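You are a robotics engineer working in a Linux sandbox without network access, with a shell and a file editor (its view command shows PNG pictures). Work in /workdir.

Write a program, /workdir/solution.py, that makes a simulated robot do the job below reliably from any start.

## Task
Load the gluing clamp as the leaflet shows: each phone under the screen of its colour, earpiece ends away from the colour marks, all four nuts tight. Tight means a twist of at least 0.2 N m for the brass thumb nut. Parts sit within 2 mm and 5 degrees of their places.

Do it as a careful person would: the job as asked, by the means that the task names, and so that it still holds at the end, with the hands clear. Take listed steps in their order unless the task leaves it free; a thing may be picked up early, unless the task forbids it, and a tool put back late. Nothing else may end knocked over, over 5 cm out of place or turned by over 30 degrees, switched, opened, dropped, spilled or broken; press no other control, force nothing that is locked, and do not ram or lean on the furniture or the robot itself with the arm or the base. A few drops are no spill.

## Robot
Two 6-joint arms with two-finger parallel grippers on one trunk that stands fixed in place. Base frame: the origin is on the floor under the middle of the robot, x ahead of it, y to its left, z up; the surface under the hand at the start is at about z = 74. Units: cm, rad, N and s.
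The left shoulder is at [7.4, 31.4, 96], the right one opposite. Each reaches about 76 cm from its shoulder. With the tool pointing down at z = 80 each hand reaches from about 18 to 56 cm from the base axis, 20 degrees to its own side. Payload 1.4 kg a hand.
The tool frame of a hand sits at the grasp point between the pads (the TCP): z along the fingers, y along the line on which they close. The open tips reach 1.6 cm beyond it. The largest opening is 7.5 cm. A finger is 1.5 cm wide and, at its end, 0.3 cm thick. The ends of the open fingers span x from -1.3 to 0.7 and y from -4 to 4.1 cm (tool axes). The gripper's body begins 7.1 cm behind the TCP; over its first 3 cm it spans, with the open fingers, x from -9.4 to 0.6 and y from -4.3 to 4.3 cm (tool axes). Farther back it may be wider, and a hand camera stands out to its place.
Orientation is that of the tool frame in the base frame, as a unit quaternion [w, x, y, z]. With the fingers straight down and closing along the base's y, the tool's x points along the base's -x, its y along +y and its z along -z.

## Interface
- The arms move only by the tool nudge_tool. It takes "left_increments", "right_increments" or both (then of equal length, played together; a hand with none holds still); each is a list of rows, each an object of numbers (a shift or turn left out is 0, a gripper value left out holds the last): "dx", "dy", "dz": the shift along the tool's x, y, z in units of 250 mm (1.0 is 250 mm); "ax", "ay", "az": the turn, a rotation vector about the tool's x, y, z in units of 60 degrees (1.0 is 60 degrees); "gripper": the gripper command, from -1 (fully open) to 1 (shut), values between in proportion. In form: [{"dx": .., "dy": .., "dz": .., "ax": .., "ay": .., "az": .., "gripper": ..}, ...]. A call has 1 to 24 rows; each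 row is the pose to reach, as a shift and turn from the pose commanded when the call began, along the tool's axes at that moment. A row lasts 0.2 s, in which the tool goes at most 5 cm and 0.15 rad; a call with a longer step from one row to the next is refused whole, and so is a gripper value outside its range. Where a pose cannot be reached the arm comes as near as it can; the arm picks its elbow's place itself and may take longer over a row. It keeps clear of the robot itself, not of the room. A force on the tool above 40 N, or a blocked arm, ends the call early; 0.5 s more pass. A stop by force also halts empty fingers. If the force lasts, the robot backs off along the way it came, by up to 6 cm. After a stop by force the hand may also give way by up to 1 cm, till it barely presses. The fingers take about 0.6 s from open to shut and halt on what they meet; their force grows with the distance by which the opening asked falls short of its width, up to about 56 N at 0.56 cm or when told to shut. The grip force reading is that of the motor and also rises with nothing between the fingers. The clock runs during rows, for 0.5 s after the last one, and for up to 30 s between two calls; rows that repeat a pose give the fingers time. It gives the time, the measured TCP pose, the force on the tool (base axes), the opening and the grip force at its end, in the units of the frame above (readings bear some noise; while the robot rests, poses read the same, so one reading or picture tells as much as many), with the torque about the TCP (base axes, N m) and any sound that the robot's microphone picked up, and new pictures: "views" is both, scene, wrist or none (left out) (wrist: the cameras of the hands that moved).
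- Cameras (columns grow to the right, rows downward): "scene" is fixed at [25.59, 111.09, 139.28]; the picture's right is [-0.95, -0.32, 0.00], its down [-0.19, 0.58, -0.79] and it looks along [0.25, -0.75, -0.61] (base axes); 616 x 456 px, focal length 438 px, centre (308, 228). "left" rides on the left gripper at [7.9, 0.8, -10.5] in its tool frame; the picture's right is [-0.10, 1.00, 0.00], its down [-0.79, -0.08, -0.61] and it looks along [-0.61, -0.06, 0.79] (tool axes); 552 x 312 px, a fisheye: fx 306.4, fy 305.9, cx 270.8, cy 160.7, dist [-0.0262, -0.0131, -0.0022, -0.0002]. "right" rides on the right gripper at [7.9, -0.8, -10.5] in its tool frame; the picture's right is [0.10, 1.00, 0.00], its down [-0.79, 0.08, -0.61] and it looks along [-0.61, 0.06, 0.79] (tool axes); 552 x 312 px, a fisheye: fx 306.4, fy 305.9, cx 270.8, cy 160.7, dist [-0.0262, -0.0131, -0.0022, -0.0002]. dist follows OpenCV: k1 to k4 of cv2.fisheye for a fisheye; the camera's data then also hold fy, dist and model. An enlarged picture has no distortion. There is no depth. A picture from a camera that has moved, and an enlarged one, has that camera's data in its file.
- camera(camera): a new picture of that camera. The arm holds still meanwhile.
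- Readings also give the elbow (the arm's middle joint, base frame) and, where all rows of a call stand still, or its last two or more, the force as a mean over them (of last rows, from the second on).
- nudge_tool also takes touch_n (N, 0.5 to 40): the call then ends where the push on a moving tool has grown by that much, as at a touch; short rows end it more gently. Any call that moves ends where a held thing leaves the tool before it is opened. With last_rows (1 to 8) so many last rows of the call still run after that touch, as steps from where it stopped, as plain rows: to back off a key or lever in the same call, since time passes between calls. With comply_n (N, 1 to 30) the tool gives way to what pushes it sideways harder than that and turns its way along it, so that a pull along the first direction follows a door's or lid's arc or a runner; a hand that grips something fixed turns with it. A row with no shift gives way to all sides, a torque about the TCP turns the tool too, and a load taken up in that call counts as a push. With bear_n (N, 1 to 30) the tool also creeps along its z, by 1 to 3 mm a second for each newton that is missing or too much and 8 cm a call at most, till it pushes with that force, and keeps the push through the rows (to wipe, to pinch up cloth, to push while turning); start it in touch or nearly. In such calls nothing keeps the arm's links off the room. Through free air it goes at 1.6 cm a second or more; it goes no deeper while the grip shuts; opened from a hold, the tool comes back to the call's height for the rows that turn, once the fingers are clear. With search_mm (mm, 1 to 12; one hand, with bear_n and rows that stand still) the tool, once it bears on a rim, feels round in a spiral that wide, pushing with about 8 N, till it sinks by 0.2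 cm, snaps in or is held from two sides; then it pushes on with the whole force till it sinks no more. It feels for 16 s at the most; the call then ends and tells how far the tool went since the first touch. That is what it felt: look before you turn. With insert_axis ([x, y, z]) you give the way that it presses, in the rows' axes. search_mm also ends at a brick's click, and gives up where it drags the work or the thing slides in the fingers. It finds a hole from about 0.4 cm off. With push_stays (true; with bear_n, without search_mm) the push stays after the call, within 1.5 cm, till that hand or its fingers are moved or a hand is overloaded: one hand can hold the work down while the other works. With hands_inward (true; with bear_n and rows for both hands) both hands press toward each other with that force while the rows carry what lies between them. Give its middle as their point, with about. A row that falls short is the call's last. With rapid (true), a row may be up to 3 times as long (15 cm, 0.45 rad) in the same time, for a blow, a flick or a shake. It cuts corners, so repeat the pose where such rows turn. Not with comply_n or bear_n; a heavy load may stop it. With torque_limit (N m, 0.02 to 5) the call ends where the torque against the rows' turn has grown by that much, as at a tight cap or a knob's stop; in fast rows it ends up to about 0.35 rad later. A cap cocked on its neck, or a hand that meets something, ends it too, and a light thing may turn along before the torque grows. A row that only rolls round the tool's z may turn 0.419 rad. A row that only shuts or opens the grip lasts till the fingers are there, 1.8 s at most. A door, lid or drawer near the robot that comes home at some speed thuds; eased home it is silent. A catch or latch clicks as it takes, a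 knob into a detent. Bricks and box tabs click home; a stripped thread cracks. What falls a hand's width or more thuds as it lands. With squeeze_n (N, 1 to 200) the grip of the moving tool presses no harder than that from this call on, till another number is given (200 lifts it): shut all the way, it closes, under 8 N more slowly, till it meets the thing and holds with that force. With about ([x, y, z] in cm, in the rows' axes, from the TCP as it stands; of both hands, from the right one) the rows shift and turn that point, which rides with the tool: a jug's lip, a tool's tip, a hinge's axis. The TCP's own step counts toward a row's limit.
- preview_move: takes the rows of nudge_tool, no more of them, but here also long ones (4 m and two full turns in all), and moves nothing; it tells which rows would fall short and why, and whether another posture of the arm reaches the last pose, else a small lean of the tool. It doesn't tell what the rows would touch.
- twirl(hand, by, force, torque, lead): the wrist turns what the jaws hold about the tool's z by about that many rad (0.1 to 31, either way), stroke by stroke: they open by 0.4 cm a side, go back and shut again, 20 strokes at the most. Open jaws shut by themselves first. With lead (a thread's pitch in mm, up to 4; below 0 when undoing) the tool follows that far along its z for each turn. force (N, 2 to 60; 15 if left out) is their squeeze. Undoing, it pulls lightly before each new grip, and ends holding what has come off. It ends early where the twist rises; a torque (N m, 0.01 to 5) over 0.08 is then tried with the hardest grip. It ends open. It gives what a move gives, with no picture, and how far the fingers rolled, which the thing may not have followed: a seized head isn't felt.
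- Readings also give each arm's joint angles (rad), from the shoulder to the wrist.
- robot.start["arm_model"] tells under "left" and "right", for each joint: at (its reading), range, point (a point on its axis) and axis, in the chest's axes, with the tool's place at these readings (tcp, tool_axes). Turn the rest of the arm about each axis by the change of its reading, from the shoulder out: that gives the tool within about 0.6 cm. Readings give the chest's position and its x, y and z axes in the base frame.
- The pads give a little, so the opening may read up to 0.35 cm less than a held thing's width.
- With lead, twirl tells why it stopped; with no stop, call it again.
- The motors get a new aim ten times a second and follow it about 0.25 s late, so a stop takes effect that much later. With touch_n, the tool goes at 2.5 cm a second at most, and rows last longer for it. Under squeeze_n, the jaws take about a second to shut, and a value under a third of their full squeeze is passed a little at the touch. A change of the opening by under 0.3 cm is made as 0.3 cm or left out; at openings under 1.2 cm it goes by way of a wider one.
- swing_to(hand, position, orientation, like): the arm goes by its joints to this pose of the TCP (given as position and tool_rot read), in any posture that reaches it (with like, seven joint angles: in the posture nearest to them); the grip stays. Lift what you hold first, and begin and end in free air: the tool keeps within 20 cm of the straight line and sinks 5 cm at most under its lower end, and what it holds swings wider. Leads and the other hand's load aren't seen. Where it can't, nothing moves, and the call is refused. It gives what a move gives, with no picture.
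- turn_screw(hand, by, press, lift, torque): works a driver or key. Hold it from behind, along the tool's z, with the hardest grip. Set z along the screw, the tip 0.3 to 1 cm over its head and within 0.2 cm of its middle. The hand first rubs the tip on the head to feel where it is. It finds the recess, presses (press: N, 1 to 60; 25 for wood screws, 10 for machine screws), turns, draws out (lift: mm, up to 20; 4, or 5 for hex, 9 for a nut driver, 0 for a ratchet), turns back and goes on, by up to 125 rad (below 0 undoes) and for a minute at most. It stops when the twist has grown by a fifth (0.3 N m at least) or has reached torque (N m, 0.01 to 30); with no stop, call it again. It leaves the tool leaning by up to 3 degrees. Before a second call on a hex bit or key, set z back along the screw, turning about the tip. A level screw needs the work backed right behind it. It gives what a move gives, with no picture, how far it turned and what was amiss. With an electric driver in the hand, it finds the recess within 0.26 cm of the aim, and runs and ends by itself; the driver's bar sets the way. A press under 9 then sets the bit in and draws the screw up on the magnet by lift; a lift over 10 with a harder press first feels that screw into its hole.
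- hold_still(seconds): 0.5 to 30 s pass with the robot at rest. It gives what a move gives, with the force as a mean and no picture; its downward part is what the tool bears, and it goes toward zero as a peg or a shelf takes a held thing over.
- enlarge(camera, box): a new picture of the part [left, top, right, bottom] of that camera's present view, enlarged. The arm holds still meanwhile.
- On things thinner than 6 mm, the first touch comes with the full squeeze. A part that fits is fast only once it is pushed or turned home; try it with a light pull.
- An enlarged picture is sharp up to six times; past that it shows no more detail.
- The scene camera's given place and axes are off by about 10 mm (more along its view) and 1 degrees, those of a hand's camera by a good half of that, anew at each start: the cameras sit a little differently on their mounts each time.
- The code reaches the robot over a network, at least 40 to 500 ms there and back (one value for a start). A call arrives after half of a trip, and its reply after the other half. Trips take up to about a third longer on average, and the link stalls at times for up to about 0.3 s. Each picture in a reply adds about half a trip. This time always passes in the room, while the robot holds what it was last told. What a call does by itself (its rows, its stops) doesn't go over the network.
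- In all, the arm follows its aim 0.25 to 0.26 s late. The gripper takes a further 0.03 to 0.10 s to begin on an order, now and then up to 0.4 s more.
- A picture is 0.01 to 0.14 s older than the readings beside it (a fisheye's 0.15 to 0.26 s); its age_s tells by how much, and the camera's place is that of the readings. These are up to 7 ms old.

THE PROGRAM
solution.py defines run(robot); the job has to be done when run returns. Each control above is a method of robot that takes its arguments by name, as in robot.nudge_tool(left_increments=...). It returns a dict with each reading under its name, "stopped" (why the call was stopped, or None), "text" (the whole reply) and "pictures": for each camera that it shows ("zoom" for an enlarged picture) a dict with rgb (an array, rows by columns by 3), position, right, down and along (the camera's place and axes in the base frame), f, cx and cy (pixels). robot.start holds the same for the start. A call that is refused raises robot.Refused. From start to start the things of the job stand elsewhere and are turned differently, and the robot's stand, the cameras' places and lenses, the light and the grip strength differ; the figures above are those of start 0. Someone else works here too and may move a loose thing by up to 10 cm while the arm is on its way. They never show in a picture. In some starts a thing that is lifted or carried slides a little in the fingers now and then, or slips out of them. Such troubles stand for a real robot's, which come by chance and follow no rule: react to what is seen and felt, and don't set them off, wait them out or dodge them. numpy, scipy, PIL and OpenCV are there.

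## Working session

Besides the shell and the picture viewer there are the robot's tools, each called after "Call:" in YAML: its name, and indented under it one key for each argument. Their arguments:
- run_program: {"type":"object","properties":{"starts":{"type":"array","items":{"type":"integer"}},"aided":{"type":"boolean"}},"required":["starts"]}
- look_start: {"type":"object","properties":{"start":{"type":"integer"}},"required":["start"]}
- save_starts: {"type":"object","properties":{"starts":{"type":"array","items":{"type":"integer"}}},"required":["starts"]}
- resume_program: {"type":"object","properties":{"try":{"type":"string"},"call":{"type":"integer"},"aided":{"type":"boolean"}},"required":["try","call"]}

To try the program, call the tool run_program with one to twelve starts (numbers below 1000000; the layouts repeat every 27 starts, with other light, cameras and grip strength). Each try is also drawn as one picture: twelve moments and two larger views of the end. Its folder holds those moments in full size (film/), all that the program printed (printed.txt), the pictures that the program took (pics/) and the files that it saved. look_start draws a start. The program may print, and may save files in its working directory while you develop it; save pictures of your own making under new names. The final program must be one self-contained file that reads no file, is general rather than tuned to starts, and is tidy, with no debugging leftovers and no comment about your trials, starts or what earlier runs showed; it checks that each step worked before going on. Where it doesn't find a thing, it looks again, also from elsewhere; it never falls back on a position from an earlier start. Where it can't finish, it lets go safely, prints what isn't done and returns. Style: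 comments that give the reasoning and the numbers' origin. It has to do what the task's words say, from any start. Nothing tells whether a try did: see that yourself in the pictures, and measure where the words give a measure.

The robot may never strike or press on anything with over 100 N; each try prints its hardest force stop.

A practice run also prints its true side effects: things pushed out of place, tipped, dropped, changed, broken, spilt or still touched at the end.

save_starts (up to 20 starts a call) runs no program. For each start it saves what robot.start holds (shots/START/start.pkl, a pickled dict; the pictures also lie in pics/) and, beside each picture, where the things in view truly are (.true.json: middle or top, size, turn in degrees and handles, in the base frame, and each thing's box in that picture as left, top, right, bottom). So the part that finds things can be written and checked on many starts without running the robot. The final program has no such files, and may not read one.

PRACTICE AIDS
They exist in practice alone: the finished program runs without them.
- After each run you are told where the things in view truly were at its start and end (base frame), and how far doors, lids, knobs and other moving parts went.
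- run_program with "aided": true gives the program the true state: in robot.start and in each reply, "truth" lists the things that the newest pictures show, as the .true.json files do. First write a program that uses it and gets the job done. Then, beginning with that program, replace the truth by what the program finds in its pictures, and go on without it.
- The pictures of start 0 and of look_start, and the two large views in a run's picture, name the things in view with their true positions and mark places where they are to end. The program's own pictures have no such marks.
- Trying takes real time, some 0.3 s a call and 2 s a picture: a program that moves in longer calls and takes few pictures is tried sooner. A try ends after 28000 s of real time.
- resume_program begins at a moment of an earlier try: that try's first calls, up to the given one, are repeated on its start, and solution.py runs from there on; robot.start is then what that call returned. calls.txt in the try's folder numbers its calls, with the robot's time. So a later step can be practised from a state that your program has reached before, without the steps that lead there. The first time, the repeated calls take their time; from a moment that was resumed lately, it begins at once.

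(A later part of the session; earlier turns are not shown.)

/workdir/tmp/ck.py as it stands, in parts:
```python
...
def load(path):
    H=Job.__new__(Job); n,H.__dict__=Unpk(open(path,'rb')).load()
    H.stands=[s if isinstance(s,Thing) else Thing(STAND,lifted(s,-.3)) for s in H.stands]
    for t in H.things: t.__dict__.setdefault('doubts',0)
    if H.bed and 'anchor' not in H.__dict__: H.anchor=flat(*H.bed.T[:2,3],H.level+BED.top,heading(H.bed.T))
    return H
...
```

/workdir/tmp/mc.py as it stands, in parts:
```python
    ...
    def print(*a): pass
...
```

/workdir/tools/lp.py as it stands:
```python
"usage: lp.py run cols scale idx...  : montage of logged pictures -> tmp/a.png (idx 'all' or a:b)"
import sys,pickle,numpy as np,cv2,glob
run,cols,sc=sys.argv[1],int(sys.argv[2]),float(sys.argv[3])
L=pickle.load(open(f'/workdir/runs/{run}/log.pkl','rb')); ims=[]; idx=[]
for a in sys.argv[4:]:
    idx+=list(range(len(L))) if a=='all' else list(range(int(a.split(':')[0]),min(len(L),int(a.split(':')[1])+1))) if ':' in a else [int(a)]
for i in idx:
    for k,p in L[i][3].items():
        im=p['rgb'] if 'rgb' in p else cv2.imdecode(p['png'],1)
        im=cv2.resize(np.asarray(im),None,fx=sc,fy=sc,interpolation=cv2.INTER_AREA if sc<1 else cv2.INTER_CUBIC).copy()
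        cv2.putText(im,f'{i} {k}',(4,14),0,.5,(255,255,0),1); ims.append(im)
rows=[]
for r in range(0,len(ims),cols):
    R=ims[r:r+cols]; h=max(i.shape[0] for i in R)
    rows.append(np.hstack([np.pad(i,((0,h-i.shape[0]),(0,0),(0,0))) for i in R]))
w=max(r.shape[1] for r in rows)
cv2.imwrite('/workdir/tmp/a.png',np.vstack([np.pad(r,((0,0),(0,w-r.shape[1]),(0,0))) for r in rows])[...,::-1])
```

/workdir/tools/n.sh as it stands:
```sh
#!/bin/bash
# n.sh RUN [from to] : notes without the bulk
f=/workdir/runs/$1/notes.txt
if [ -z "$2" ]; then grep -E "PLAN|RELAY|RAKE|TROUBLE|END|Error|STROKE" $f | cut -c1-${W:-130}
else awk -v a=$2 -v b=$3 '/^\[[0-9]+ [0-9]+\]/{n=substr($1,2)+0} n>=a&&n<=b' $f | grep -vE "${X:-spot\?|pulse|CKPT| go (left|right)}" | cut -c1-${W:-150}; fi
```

View /workdir/tmp/a.png

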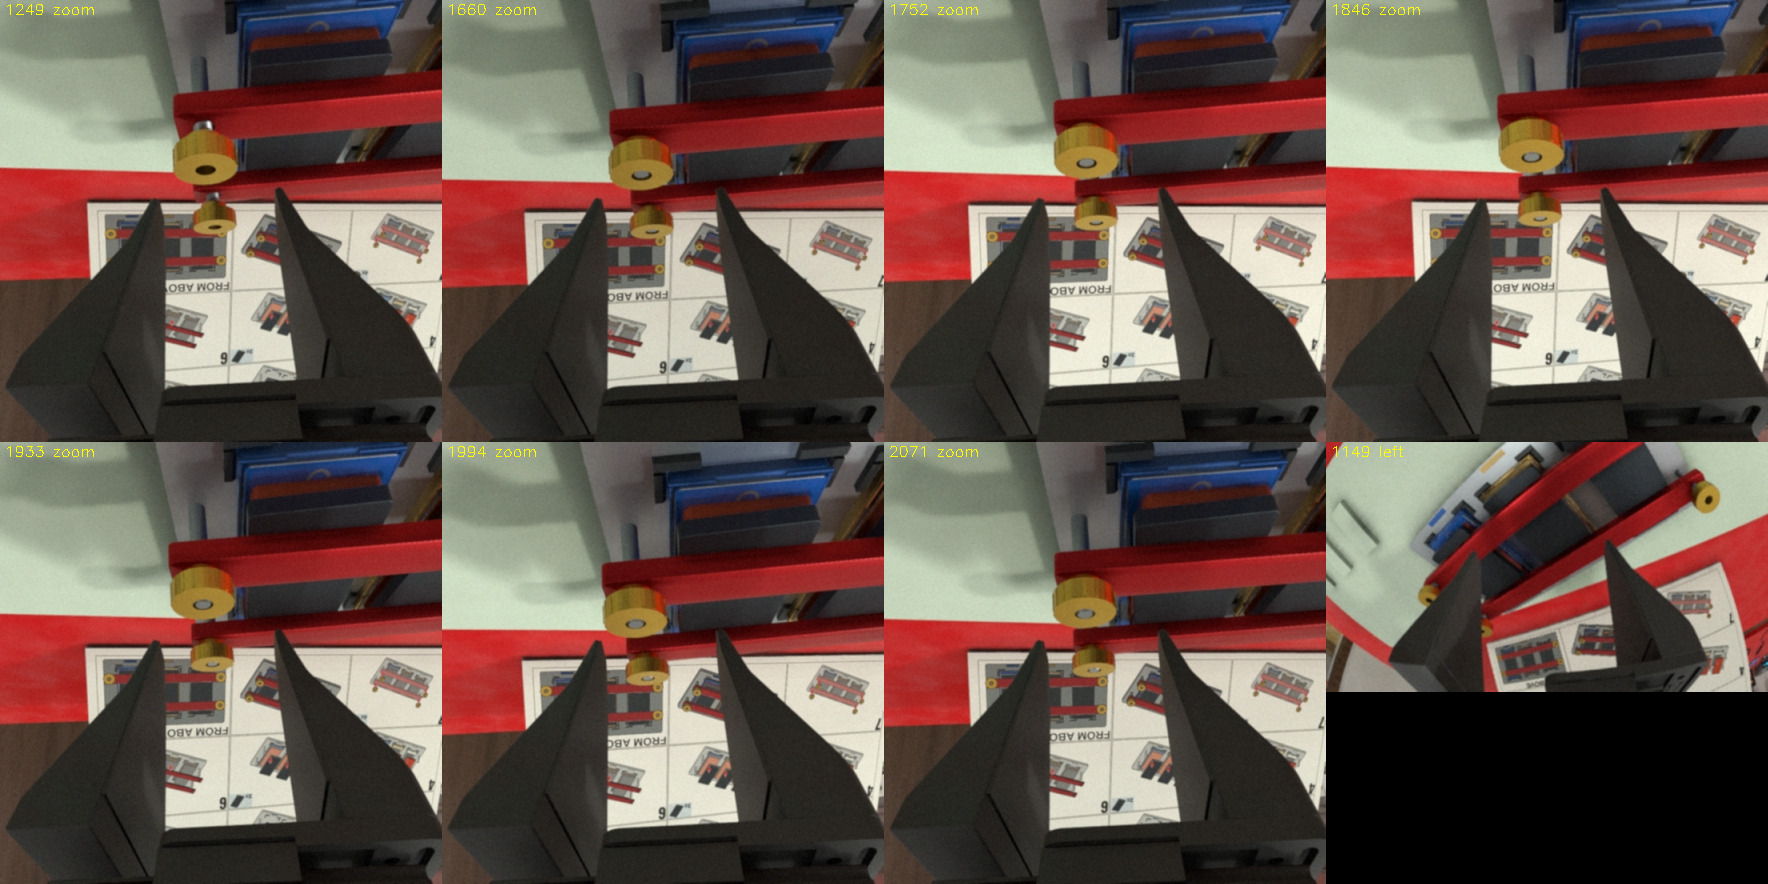

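```bash
cd /workdir && W=170 tools/n.sh 030_start23 1246 1545 | grep -E "RUN|seize|STROKE" | awk '{printf "%s\n",$0}' | cut -c1-100 | awk '/seize/{printf "%s ", substr($0,index($0,"seize")+6); next}{print}' | cut -c1-220
```

```text
[1246 2061] STROKE [ -3.60 -13.30   5.70] -8.81 34.00 [ 50.13 -50.13]
[ 0.16  0.23 -0.22] [1253 2077] RUN 1.75 0.09 5.75 [ 0.36  0.19 -0.42] 2.33
[ 0.20  0.22 -0.13] [1258 2088] RUN 3.50 0.06 5.56 [ 0.42  0.08 -0.20] 2.39
[ 0.13  0.25 -0.24] [1263 2099] RUN 5.25 0.07 5.53 [ 0.35  0.10 -0.27] 2.48
[ 0.21  0.24 -0.22] [1268 2110] RUN 7.00 0.11 5.50 [ 0.32  0.02 -0.28] 2.48
[ 0.27  0.22 -0.28] [1273 2120] RUN 8.75 0.09 5.44 [ 0.38 -0.01 -0.34] 2.33
[ 0.25  0.13 -0.20] [1278 2131] RUN 10.50 0.10 5.38 [ 0.34  0.03 -0.25] 2.33
[ 0.23  0.12 -0.23] [1283 2142] RUN 12.25 0.10 5.38 [ 0.38  0.05 -0.30] 2.42
[ 0.27  0.21 -0.29] [1288 2153] RUN 14.00 0.12 5.34 [ 0.38  0.00 -0.34] 2.48
[ 0.25  0.24 -0.27] [1293 2164] RUN 15.75 0.09 5.30 [ 0.38  0.00 -0.33] 2.45
[ 0.21  0.17 -0.25] [1298 2174] RUN 17.50 0.04 5.27 [ 0.36  0.04 -0.30] 2.33
[ 0.25  0.20 -0.30] [ 0.01 -0.06 -0.55] [ 0.05  0.02 -0.37] [-0.05  0.11 -0.47] [-0.04  0.02 -0.07] [1311 2202] RUN 19.25 0.11 5.19 [ 0.05  0.07 -0.24] 2.33
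[0.44 0.16 0.23] [-0.34 -0.22 -0.17] [1318 2217] RUN 21.00 0.11 5.17 [ 0.07  0.40 -0.18] 2.33
[0.44 0.31 0.19] [-0.19 -0.15 -0.21] [1325 2231] RUN 22.75 0.10 5.16 [ 0.13  0.26 -0.24] 2.45
[0.42 0.29 0.31] [-0.10 -0.20 -0.06] [1332 2245] RUN 24.50 0.11 5.15 [ 0.17  0.26 -0.11] 2.48
[0.47 0.10 0.28] [-0.33 -0.29  0.00] [1339 2259] RUN 26.25 0.10 5.06 [ 0.04  0.60 -0.21] 2.33
[0.36 0.37 0.23] [-0.17 -0.22  0.11] [1346 2273] RUN 28.00 0.08 5.05 [0.19 0.28 0.09] 2.29
[0.35 0.32 0.16] [-0.29 -0.23 -0.18] [1353 2288] RUN 29.75 0.10 5.02 [ 0.09  0.44 -0.23] 2.33
[1355 2290] STROKE [  3.60 -13.30   5.70] -6.60 47.00 [ 42.97 -42.97]
[0.38 0.12 0.53] [-0.34 -0.45 -0.05] [-0.04  0.07 -0.19] [1366 2314] RUN 1.50 0.07 5.49 [ 0.06  0.01 -0.25] 2.39
[0.64 0.16 0.36] [-0.14 -0.28 -0.06] [1373 2328] RUN 3.00 0.09 5.42 [ 0.03  0.15 -0.08] 2.42
[0.64 0.02 0.33] [-0.25 -0.33 -0.06] [1380 2343] RUN 4.50 0.11 5.39 [-0.01  0.23 -0.07] 2.42
[0.72 0.13 0.39] [-0.39 -0.03 -0.21] [1387 2358] RUN 6.00 0.12 5.36 [-0.05  0.32 -0.23] 2.45
[-0.07  0.01  0.47] [ 0.55  0.20 -0.23] [-0.12  0.09 -0.11] [1396 2376] RUN 7.50 0.10 5.11 [ 0.09  0.80 -0.15] 2.48
[0.25 0.16 0.22] [1402 2388] RUN 9.00 0.12 5.30 [0.18 0.46 0.16] 2.48
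[ 0.65 -0.03  0.23] [0.19 0.04 0.82] [ 0.40 -0.47  0.89] [ 0.54 -0.35  0.88] [ 0.40 -0.34  0.83] [ 0.60 -0.19  0.87] [0.40 0.09 0.85] [1419 2423] STROKE [  3.60 -13.30   5.70] -5.78 43.00 [ 28.65 -42.97]
[-0.50 -0.10 -0.69] [-0.50  0.16 -0.61] [ 0.03 -0.03 -0.32] [ 0.01  0.16 -0.40] [-0.18 -0.01 -0.20] [1433 2449] RUN 10.25 0.10 5.32 [ 0.16  0.33 -0.20] 2.33
[0.58 0.23 0.63] [-0.16 -0.22 -0.08] [1440 2462] RUN 11.50 0.08 5.28 [ 0.12  0.24 -0.14] 2.48
[0.75 0.10 0.87] [-0.06 -0.15 -0.26] [1447 2476] RUN 12.75 0.12 5.28 [ 0.19  0.30 -0.27] 2.33
[0.62 0.14 0.89] [-0.14 -0.25 -0.18] [1454 2490] RUN 14.00 0.11 5.22 [ 0.16  0.23 -0.17] 2.48
[0.58 0.14 0.77] [ 0.02 -0.18 -0.13] [1461 2503] RUN 15.25 0.10 5.20 [ 0.14  0.22 -0.31] 2.33
[0.69 0.04 0.87] [-0.08 -0.35  0.16] [1468 2516] RUN 16.50 0.07 5.19 [0.16 0.16 0.12] 2.45
[0.65 0.18 0.66] [-0.13 -0.30  0.02] [1475 2530] RUN 17.75 0.11 5.16 [0.12 0.23 0.00] 2.29
[0.64 0.15 0.72] [-0.03 -0.38 -0.03] [1482 2544] RUN 19.00 0.05 5.15 [ 0.17  0.08 -0.04] 2.45
[0.61 0.22 0.79] [-0.24 -0.16 -0.49] [ 0.18 -0.10  0.16] [1491 2563] RUN 20.25 0.05 5.11 [ 0.24 -0.06  0.12] 2.39
[0.59 0.13 0.76] [-0.14 -0.29  0.04] [1498 2577] RUN 21.50 0.10 5.04 [0.01 0.05 0.04] 2.39
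[0.81 0.06 0.69] [-0.13 -0.34 -0.09] [1505 2590] RUN 22.75 0.10 5.05 [ 0.17  0.21 -0.11] 2.48
[0.64 0.23 0.77] [-0.15 -0.21 -0.11] [1512 2604] RUN 24.00 0.09 5.05 [ 0.13  0.24 -0.14] 2.33
[0.65 0.19 0.75] [-0.01 -0.35  0.07] [1519 2617] RUN 25.25 0.10 5.02 [0.18 0.08 0.04] 2.48
[0.71 0.11 0.88] [-0.05 -0.28  0.30] [1526 2631] RUN 26.50 0.07 4.99 [0.20 0.09 0.20] 2.29
[0.74 0.12 0.68] [-0.14 -0.13 -0.19] [1533 2645] RUN 27.75 0.09 4.97 [ 0.13  0.23 -0.19] 2.48
[0.57 0.17 0.75] [-0.02 -0.39  0.04] [1540 2658] RUN 29.00 0.10 4.94 [ 0.19  0.03 -0.03] 2.29
[1542 2662] STROKE [-3.60 13.30  5.70] -12.71 0.00 [ 85.94 -85.94]
```

```bash
cd /workdir && X="pulse|CKPT" W=150 tools/n.sh 030_start23 1390 1411 | cut -c1-140; cat tools/ov.py | head -20
```

```text
[1390 2362]   spot? nut 0.83 0.20 0.95 54 [ 0.30 -0.24 -0.22 -0.04  0.07 -0.19]
[1390 2362]   spot? nut 0.89 -0.01 0.95 115 [-0.32 -0.26 -0.04 -0.00  0.01  0.03]
[1390 2362]   spot? nut 0.47 0.47 0.99 60 [-1.89 -0.59  0.06  0.01  0.02 -0.03]
[1390 2362]   spot? nut 0.91 0.02 0.95 117 [-0.34 -0.27 -0.03 -0.00  0.01  0.05]
[1390 2362]   spot nut 0.83 0.20 0.95 54 [ 0.30 -0.24 -0.22 -0.03  0.08 -0.00]
[1390 2362]   seize [-0.07  0.01  0.47]
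[1391 2367] hop [-0.11  0.35 -0.31  0.12 -0.37 -0.05] [ 0.01  0.01 -0.23] [ 0.17 -1.20  0.25  0.28 -0.58  0.31] [0.31 0.93 1.38 0.82 0.80 0.
[1392 2367]   spot? nut 0.79 -0.17 0.91 57 [-0.61  0.24  0.11 -0.00  0.06 -0.19]
[1392 2367]   spot? nut 0.67 0.38 0.96 48 [-0.30 -0.16  0.04  0.01  0.02 -0.01]
[1392 2367]   spot? nut 0.49 0.38 0.92 51 [-0.76  0.22  0.06  0.02 -0.06 -0.00]
[1392 2367]   spot? nut 0.75 0.46 0.95 53 [-0.54 -0.19 -0.01  0.07  0.06 -0.19]
[1392 2367]   spot nut 0.75 0.46 0.95 53 [-0.54 -0.19 -0.01  0.09  0.06 -0.01]
[1392 2367]   seize [ 0.55  0.20 -0.23]
[1393 2371] hop [ 0.13  0.33 -0.40  0.32  0.11  0.06] [-0.08 -0.08 -0.14] [ 0.11 -1.20  0.45  0.12 -0.64  0.28] [0.32 0.93 1.43 0.86 0.82 0.
[1394 2371]   spot? nut 0.71 0.44 0.94 46 [ 0.06 -0.01 -0.02  0.01  0.01 -0.01]
[1394 2371]   spot? nut 0.79 0.37 0.96 52 [ 0.04 -0.17 -0.02  0.01  0.01 -0.01]
[1394 2371]   spot? nut 0.41 0.71 0.90 42 [-0.55  0.41  0.04 -0.07 -0.11 -0.00]
[1394 2371]   spot? nut 0.79 0.37 0.96 52 [ 0.04 -0.17 -0.03  0.01  0.02 -0.00]
[1394 2371]   spot nut 0.79 0.37 0.96 52 [ 0.04 -0.17 -0.03  0.01  0.02 -0.00]
[1394 2371]   seize [-0.12  0.09 -0.11]
[1396 2376] RUN 7.50 0.10 5.11 [ 0.09  0.80 -0.15] 2.48
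[1399 2381]   spot? nut 0.60 0.38 0.92 43 [ 0.18  0.19 -0.06 -0.02  0.00  0.04]
[1399 2381]   spot? nut 0.66 0.30 0.91 47 [ 0.28  0.34 -0.07 -0.01  0.00  0.03]
[1399 2381]   spot? nut 0.52 0.53 1.00 53 [-0.94 -0.08 -0.14 -0.71  0.28 -0.16]
[1399 2381]   spot? nut 0.65 -0.01 0.91 43 [ 0.05 -0.70  0.22  0.00  0.03  0.01]
[1400 2381]   spot? nut 0.56 0.44 0.95 57 [-0.01 -0.23 -0.25 -0.22  0.44 -0.19]
[1400 2381]   spot? nut 0.61 0.35 0.96 62 [ 0.48  0.55 -0.31 -0.52  0.22 -0.15]
[1400 2381]   spot? nut 0.51 0.46 1.00 54 [-2.58 -0.33  0.30 -0.20 -0.09 -0.18]
[1400 2381]   spot? nut 0.62 0.37 0.95 63 [ 0.52  0.56 -0.32 -0.52  0.22 -0.15]
[1400 2381]   spot? nut 0.83 0.12 0.96 55 [ 0.12 -0.26  0.20 -0.01  0.00  0.03]
[1400 2381]   spot nut 0.83 0.12 0.96 55 [ 0.12 -0.26  0.20 -0.01  0.00  0.00]
[1400 2381]   seize [0.25 0.16 0.22]
[1402 2388] RUN 9.00 0.12 5.30 [0.18 0.46 0.16] 2.48
[1405 2392]   spot? nut 0.43 0.44 1.00 51 [ 0.00  0.10 -0.24 -0.54 -0.72 -0.16]
[1405 2392]   spot? nut 0.45 -0.01 0.96 47 [ 0.06 -0.17 -0.05 -0.01 -0.02 -0.00]
[1405 2392]   spot? nut 0.67 0.24 0.96 86 [-1.37  0.31  0.07 -0.06 -0.13 -0.01]
[1405 2392]   spot? nut 0.74 0.03 0.95 49 [-0.07 -0.18  0.53 -0.03 -0.00  0.03]
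[1405 2392]   spot nut 0.74 0.03 0.95 49 [-0.07 -0.18  0.53 -0.03 -0.00  0.00]
[1405 2392]   seize [ 0.65 -0.03  0.23]
[1406 2397] hop [ 0.10 -0.31 -0.31 -0.57  0.41  0.14] [ 0.30 -0.26  0.65] [ 0.06 -1.04  0.50  0.41 -0.84  0.21] [0.34 0.97 1.47 0.79 0.87 0.
[1407 2397]   spot? nut 0.73 0.06 0.93 48 [ 0.03  0.03 -0.18 -0.04  0.04 -0.19]
[1407 2397]   spot? nut 0.75 0.06 0.93 54 [ 0.02  0.03 -0.17 -0.00  0.02 -0.01]
[1407 2397]   spot? nut 0.45 0.28 0.83 41 [-0.03  1.38 -0.31 -0.61  0.44 -0.12]
[1407 2397]   spot? nut 0.83 -0.01 0.96 60 [ 0.11 -0.30 -0.17 -0.01  0.03  0.01]
[1407 2397]   spot nut 0.83 -0.01 0.96 60 [ 0.11 -0.30 -0.17 -0.01  0.03  0.00]
[1407 2397]   seize [0.19 0.04 0.82]
[1408 2401] hop [-0.01 -0.24 -0.57 -0.94  0.50 -0.30] [ 0.54 -0.25  0.81] [ 0.06 -0.92  0.50  0.81 -1.00  0.36] [0.34 1.00 1.54 0.69 0.93 0.
[1409 2401]   spot? nut 0.75 0.03 0.95 49 [-0.02  0.05 -0.05 -0.01  0.00  0.02]
[1409 2401]   spot? nut 0.79 -0.02 0.92 57 [ 0.14  0.22 -0.09 -0.01  0.01 -0.01]
[1409 2401]   spot? nut 0.81 -0.05 0.92 58 [ 0.15  0.23 -0.09 -0.01  0.02 -0.01]
[1409 2401]   spot nut 0.79 -0.02 0.92 57 [ 0.14  0.22 -0.09 -0.01  0.01  0.00]
[1409 2401]   seize [ 0.40 -0.47  0.89]
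[1410 2406] hop [-0.08 -0.29 -0.60 -0.94  0.30 -0.22] [ 0.58 -0.25  0.85] [ 0.10 -0.78  0.50  1.00 -1.00  0.47] [0.33 1.04 1.62 0.59 0.97 0.
[1411 2406]   spot? nut 0.77 0.03 0.94 55 [ 0.03  0.10 -0.03 -0.00  0.00 -0.01]
[1411 2406]   spot? nut 0.74 0.00 0.93 53 [ 0.06  0.10 -0.04 -0.00  0.00 -0.01]
[1411 2406]   spot? nut 0.74 0.05 0.91 53 [ 0.16  0.09  0.35 -0.00 -0.01 -0.01]
[1411 2406]   spot nut 0.77 0.03 0.94 55 [ 0.03  0.10 -0.03 -0.00  0.00  0.00]
[1411 2406]   seize [ 0.54 -0.35  0.88]
"usage: ov.py run cols scale idx|a:b ... : logged pictures with the fitted models -> tmp/a.png"
exec(open('/workdir/dev/common.py').read())
run,cols,sc=sys.argv[1],int(sys.argv[2]),float(sys.argv[3]); d=f'/workdir/runs/{run}/'
L=pickle.load(open(d+'log.pkl','rb')); S=pickle.load(open(d+'seen.pkl','rb')); ims=[]; idx=[]
SH={s.name:s for s in [BED,*COUNT]}
for a in sys.argv[4:]:
    idx+=list(range(int(a.split(':')[0]),min(len(L),int(a.split(':')[1])+1))) if ':' in a else [int(a)]
for i in idx:
    for k,p in L[i][3].items():
        p['rgb']=cv2.imdecode(p['png'],1); mine=[s for s in S if s[0]==i]; pic=Picture(p)
        if mine: pic.hand=[(b,inv(mine[0][4])) for b in finger_bodies(mine[0][5])]
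        im=pic.rgb.copy()
        for s in mine:
            others=[(SH[o[1]].solids[0],o[2]) for o in mine if o[1]!=s[1] and o[1]!='bed']
            e=pic.edges(SH[s[1]],s[2],.004,others)
            if e is None: continue
            P,al,rays,g,w=e; uv=pic.pixel(apply(s[2],P)); q=pic.pixel(rays*10)
            for a,b,ww in zip(uv,q,w): cv2.circle(im,tuple(int(v) for v in (a-.5)*16),12,(0,255,0) if ww>0 and norm(a-b)<1.2 else (255,0,255),-1,cv2.LINE_AA,4)
        im=cv2.resize(im,None,fx=sc,fy=sc,interpolation=cv2.INTER_AREA if sc<1 else cv2.INTER_CUBIC)
        cv2.putText(im,f'{i} '+' '.join('%s %d'%(s[1].split()[-1],100*s[3]) for s in mine),(4,14),0,.5,(255,255,0),1); ims.append(im)
```

```bash
cd /workdir && python3 - <<'E'
import pickle
L=pickle.load(open('runs/030_start23/log.pkl','rb'))
print([i for i in range(1246,1430) if L[i][3]])
E
python3 tools/lp.py 030_start23 4 0.8 1251 1301 1309 1351 1358 1421 1431 1538
```

```text
[1249, 1251, 1256, 1261, 1266, 1271, 1276, 1281, 1286, 1291, 1296, 1301, 1303, 1305, 1307, 1309, 1314, 1316, 1321, 1323, 1328, 1330, 1335, 1337, 1342, 1344, 1349, 1351, 1358, 1360, 1362, 1364, 1369, 1371, 1376, 1378, 1383, 1385, 1390, 1392, 1394, 1399, 1400, 1405, 1407, 1409, 1411, 1413, 1415, 1417, 1421, 1423, 1425, 1427, 1429]
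```

View /workdir/tmp/a.png

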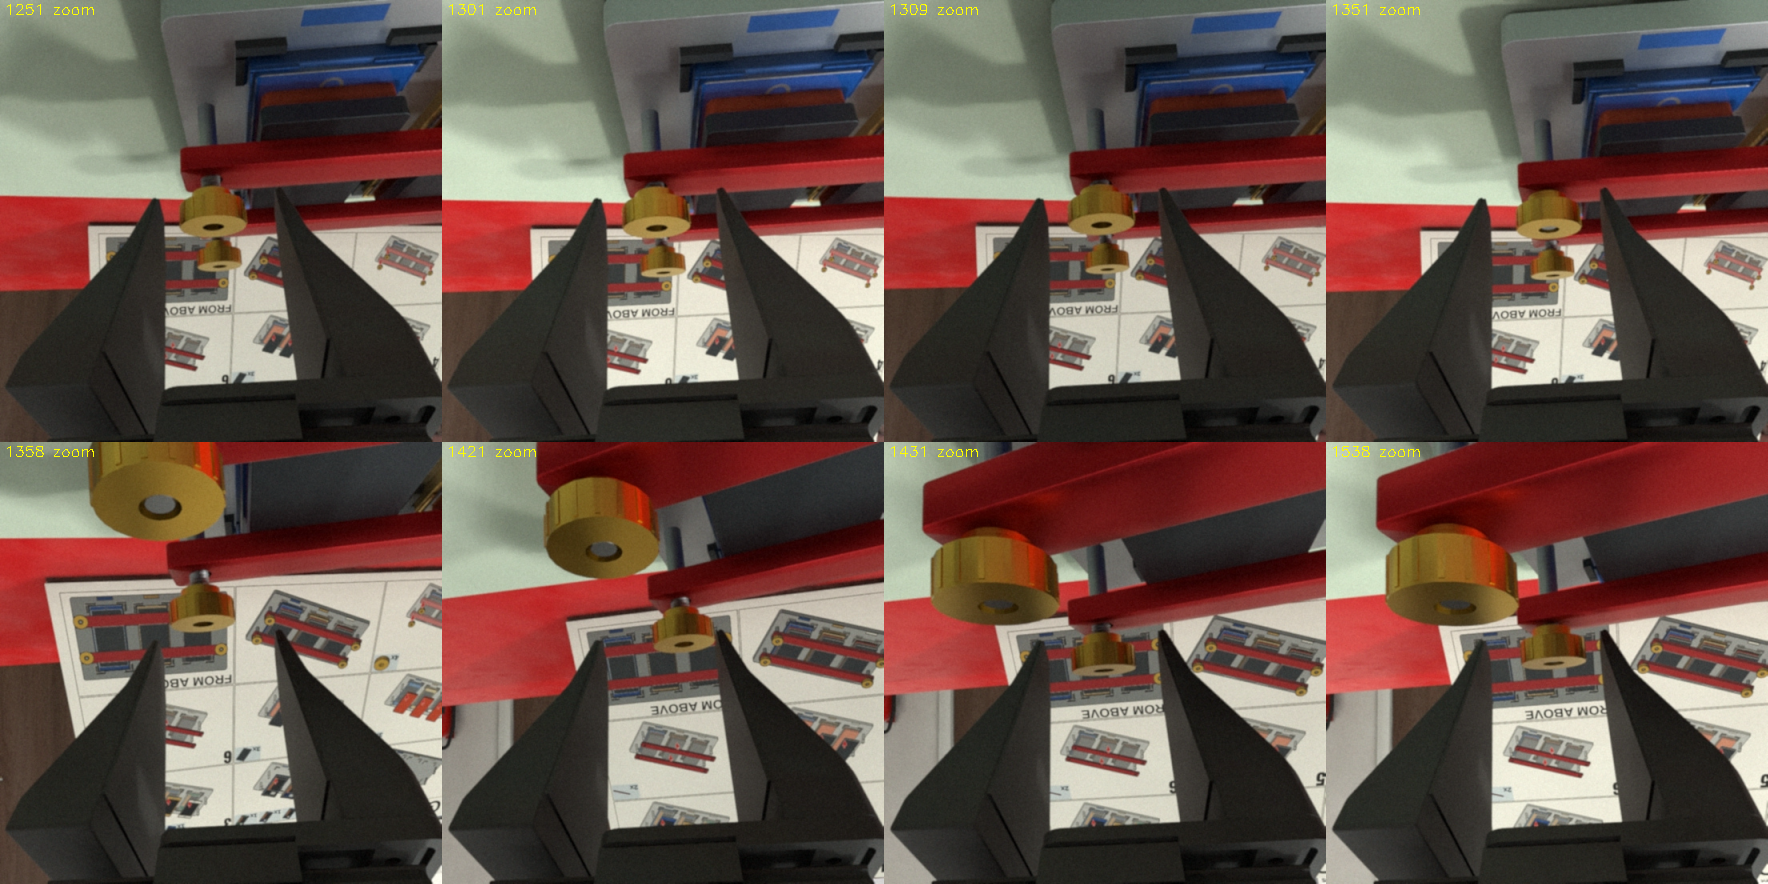

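```bash
cd /workdir && python3 - <<'E'
import pickle,cv2,numpy as np
L=pickle.load(open('runs/030_start23/log.pkl','rb'))
idx=[i for i in range(1420,1542) if L[i][3] and L[i+1][0]=='nudge_tool' and 'gripper' in str(L[i+1][1])]
print(idx)
ims=[]
for i in idx:
    p=next(iter(L[i][3].values())); im=cv2.imdecode(p['png'],1)[60:300,150:450]
    im=cv2.resize((255*(im/255)**0.6).astype('uint8'),None,fx=1.3,fy=1.3); cv2.putText(im,str(i),(4,14),0,.5,(255,255,0),1); ims.append(im)
while len(ims)%5: ims.append(ims[0]*0)
cv2.imwrite('tmp/a.png',np.vstack([np.hstack(ims[r:r+5]) for r in range(0,len(ims),5)])[...,::-1])
E
```

```text
[1431, 1438, 1445, 1452, 1459, 1466, 1473, 1480, 1489, 1496, 1503, 1510, 1517, 1524, 1531, 1538]
```

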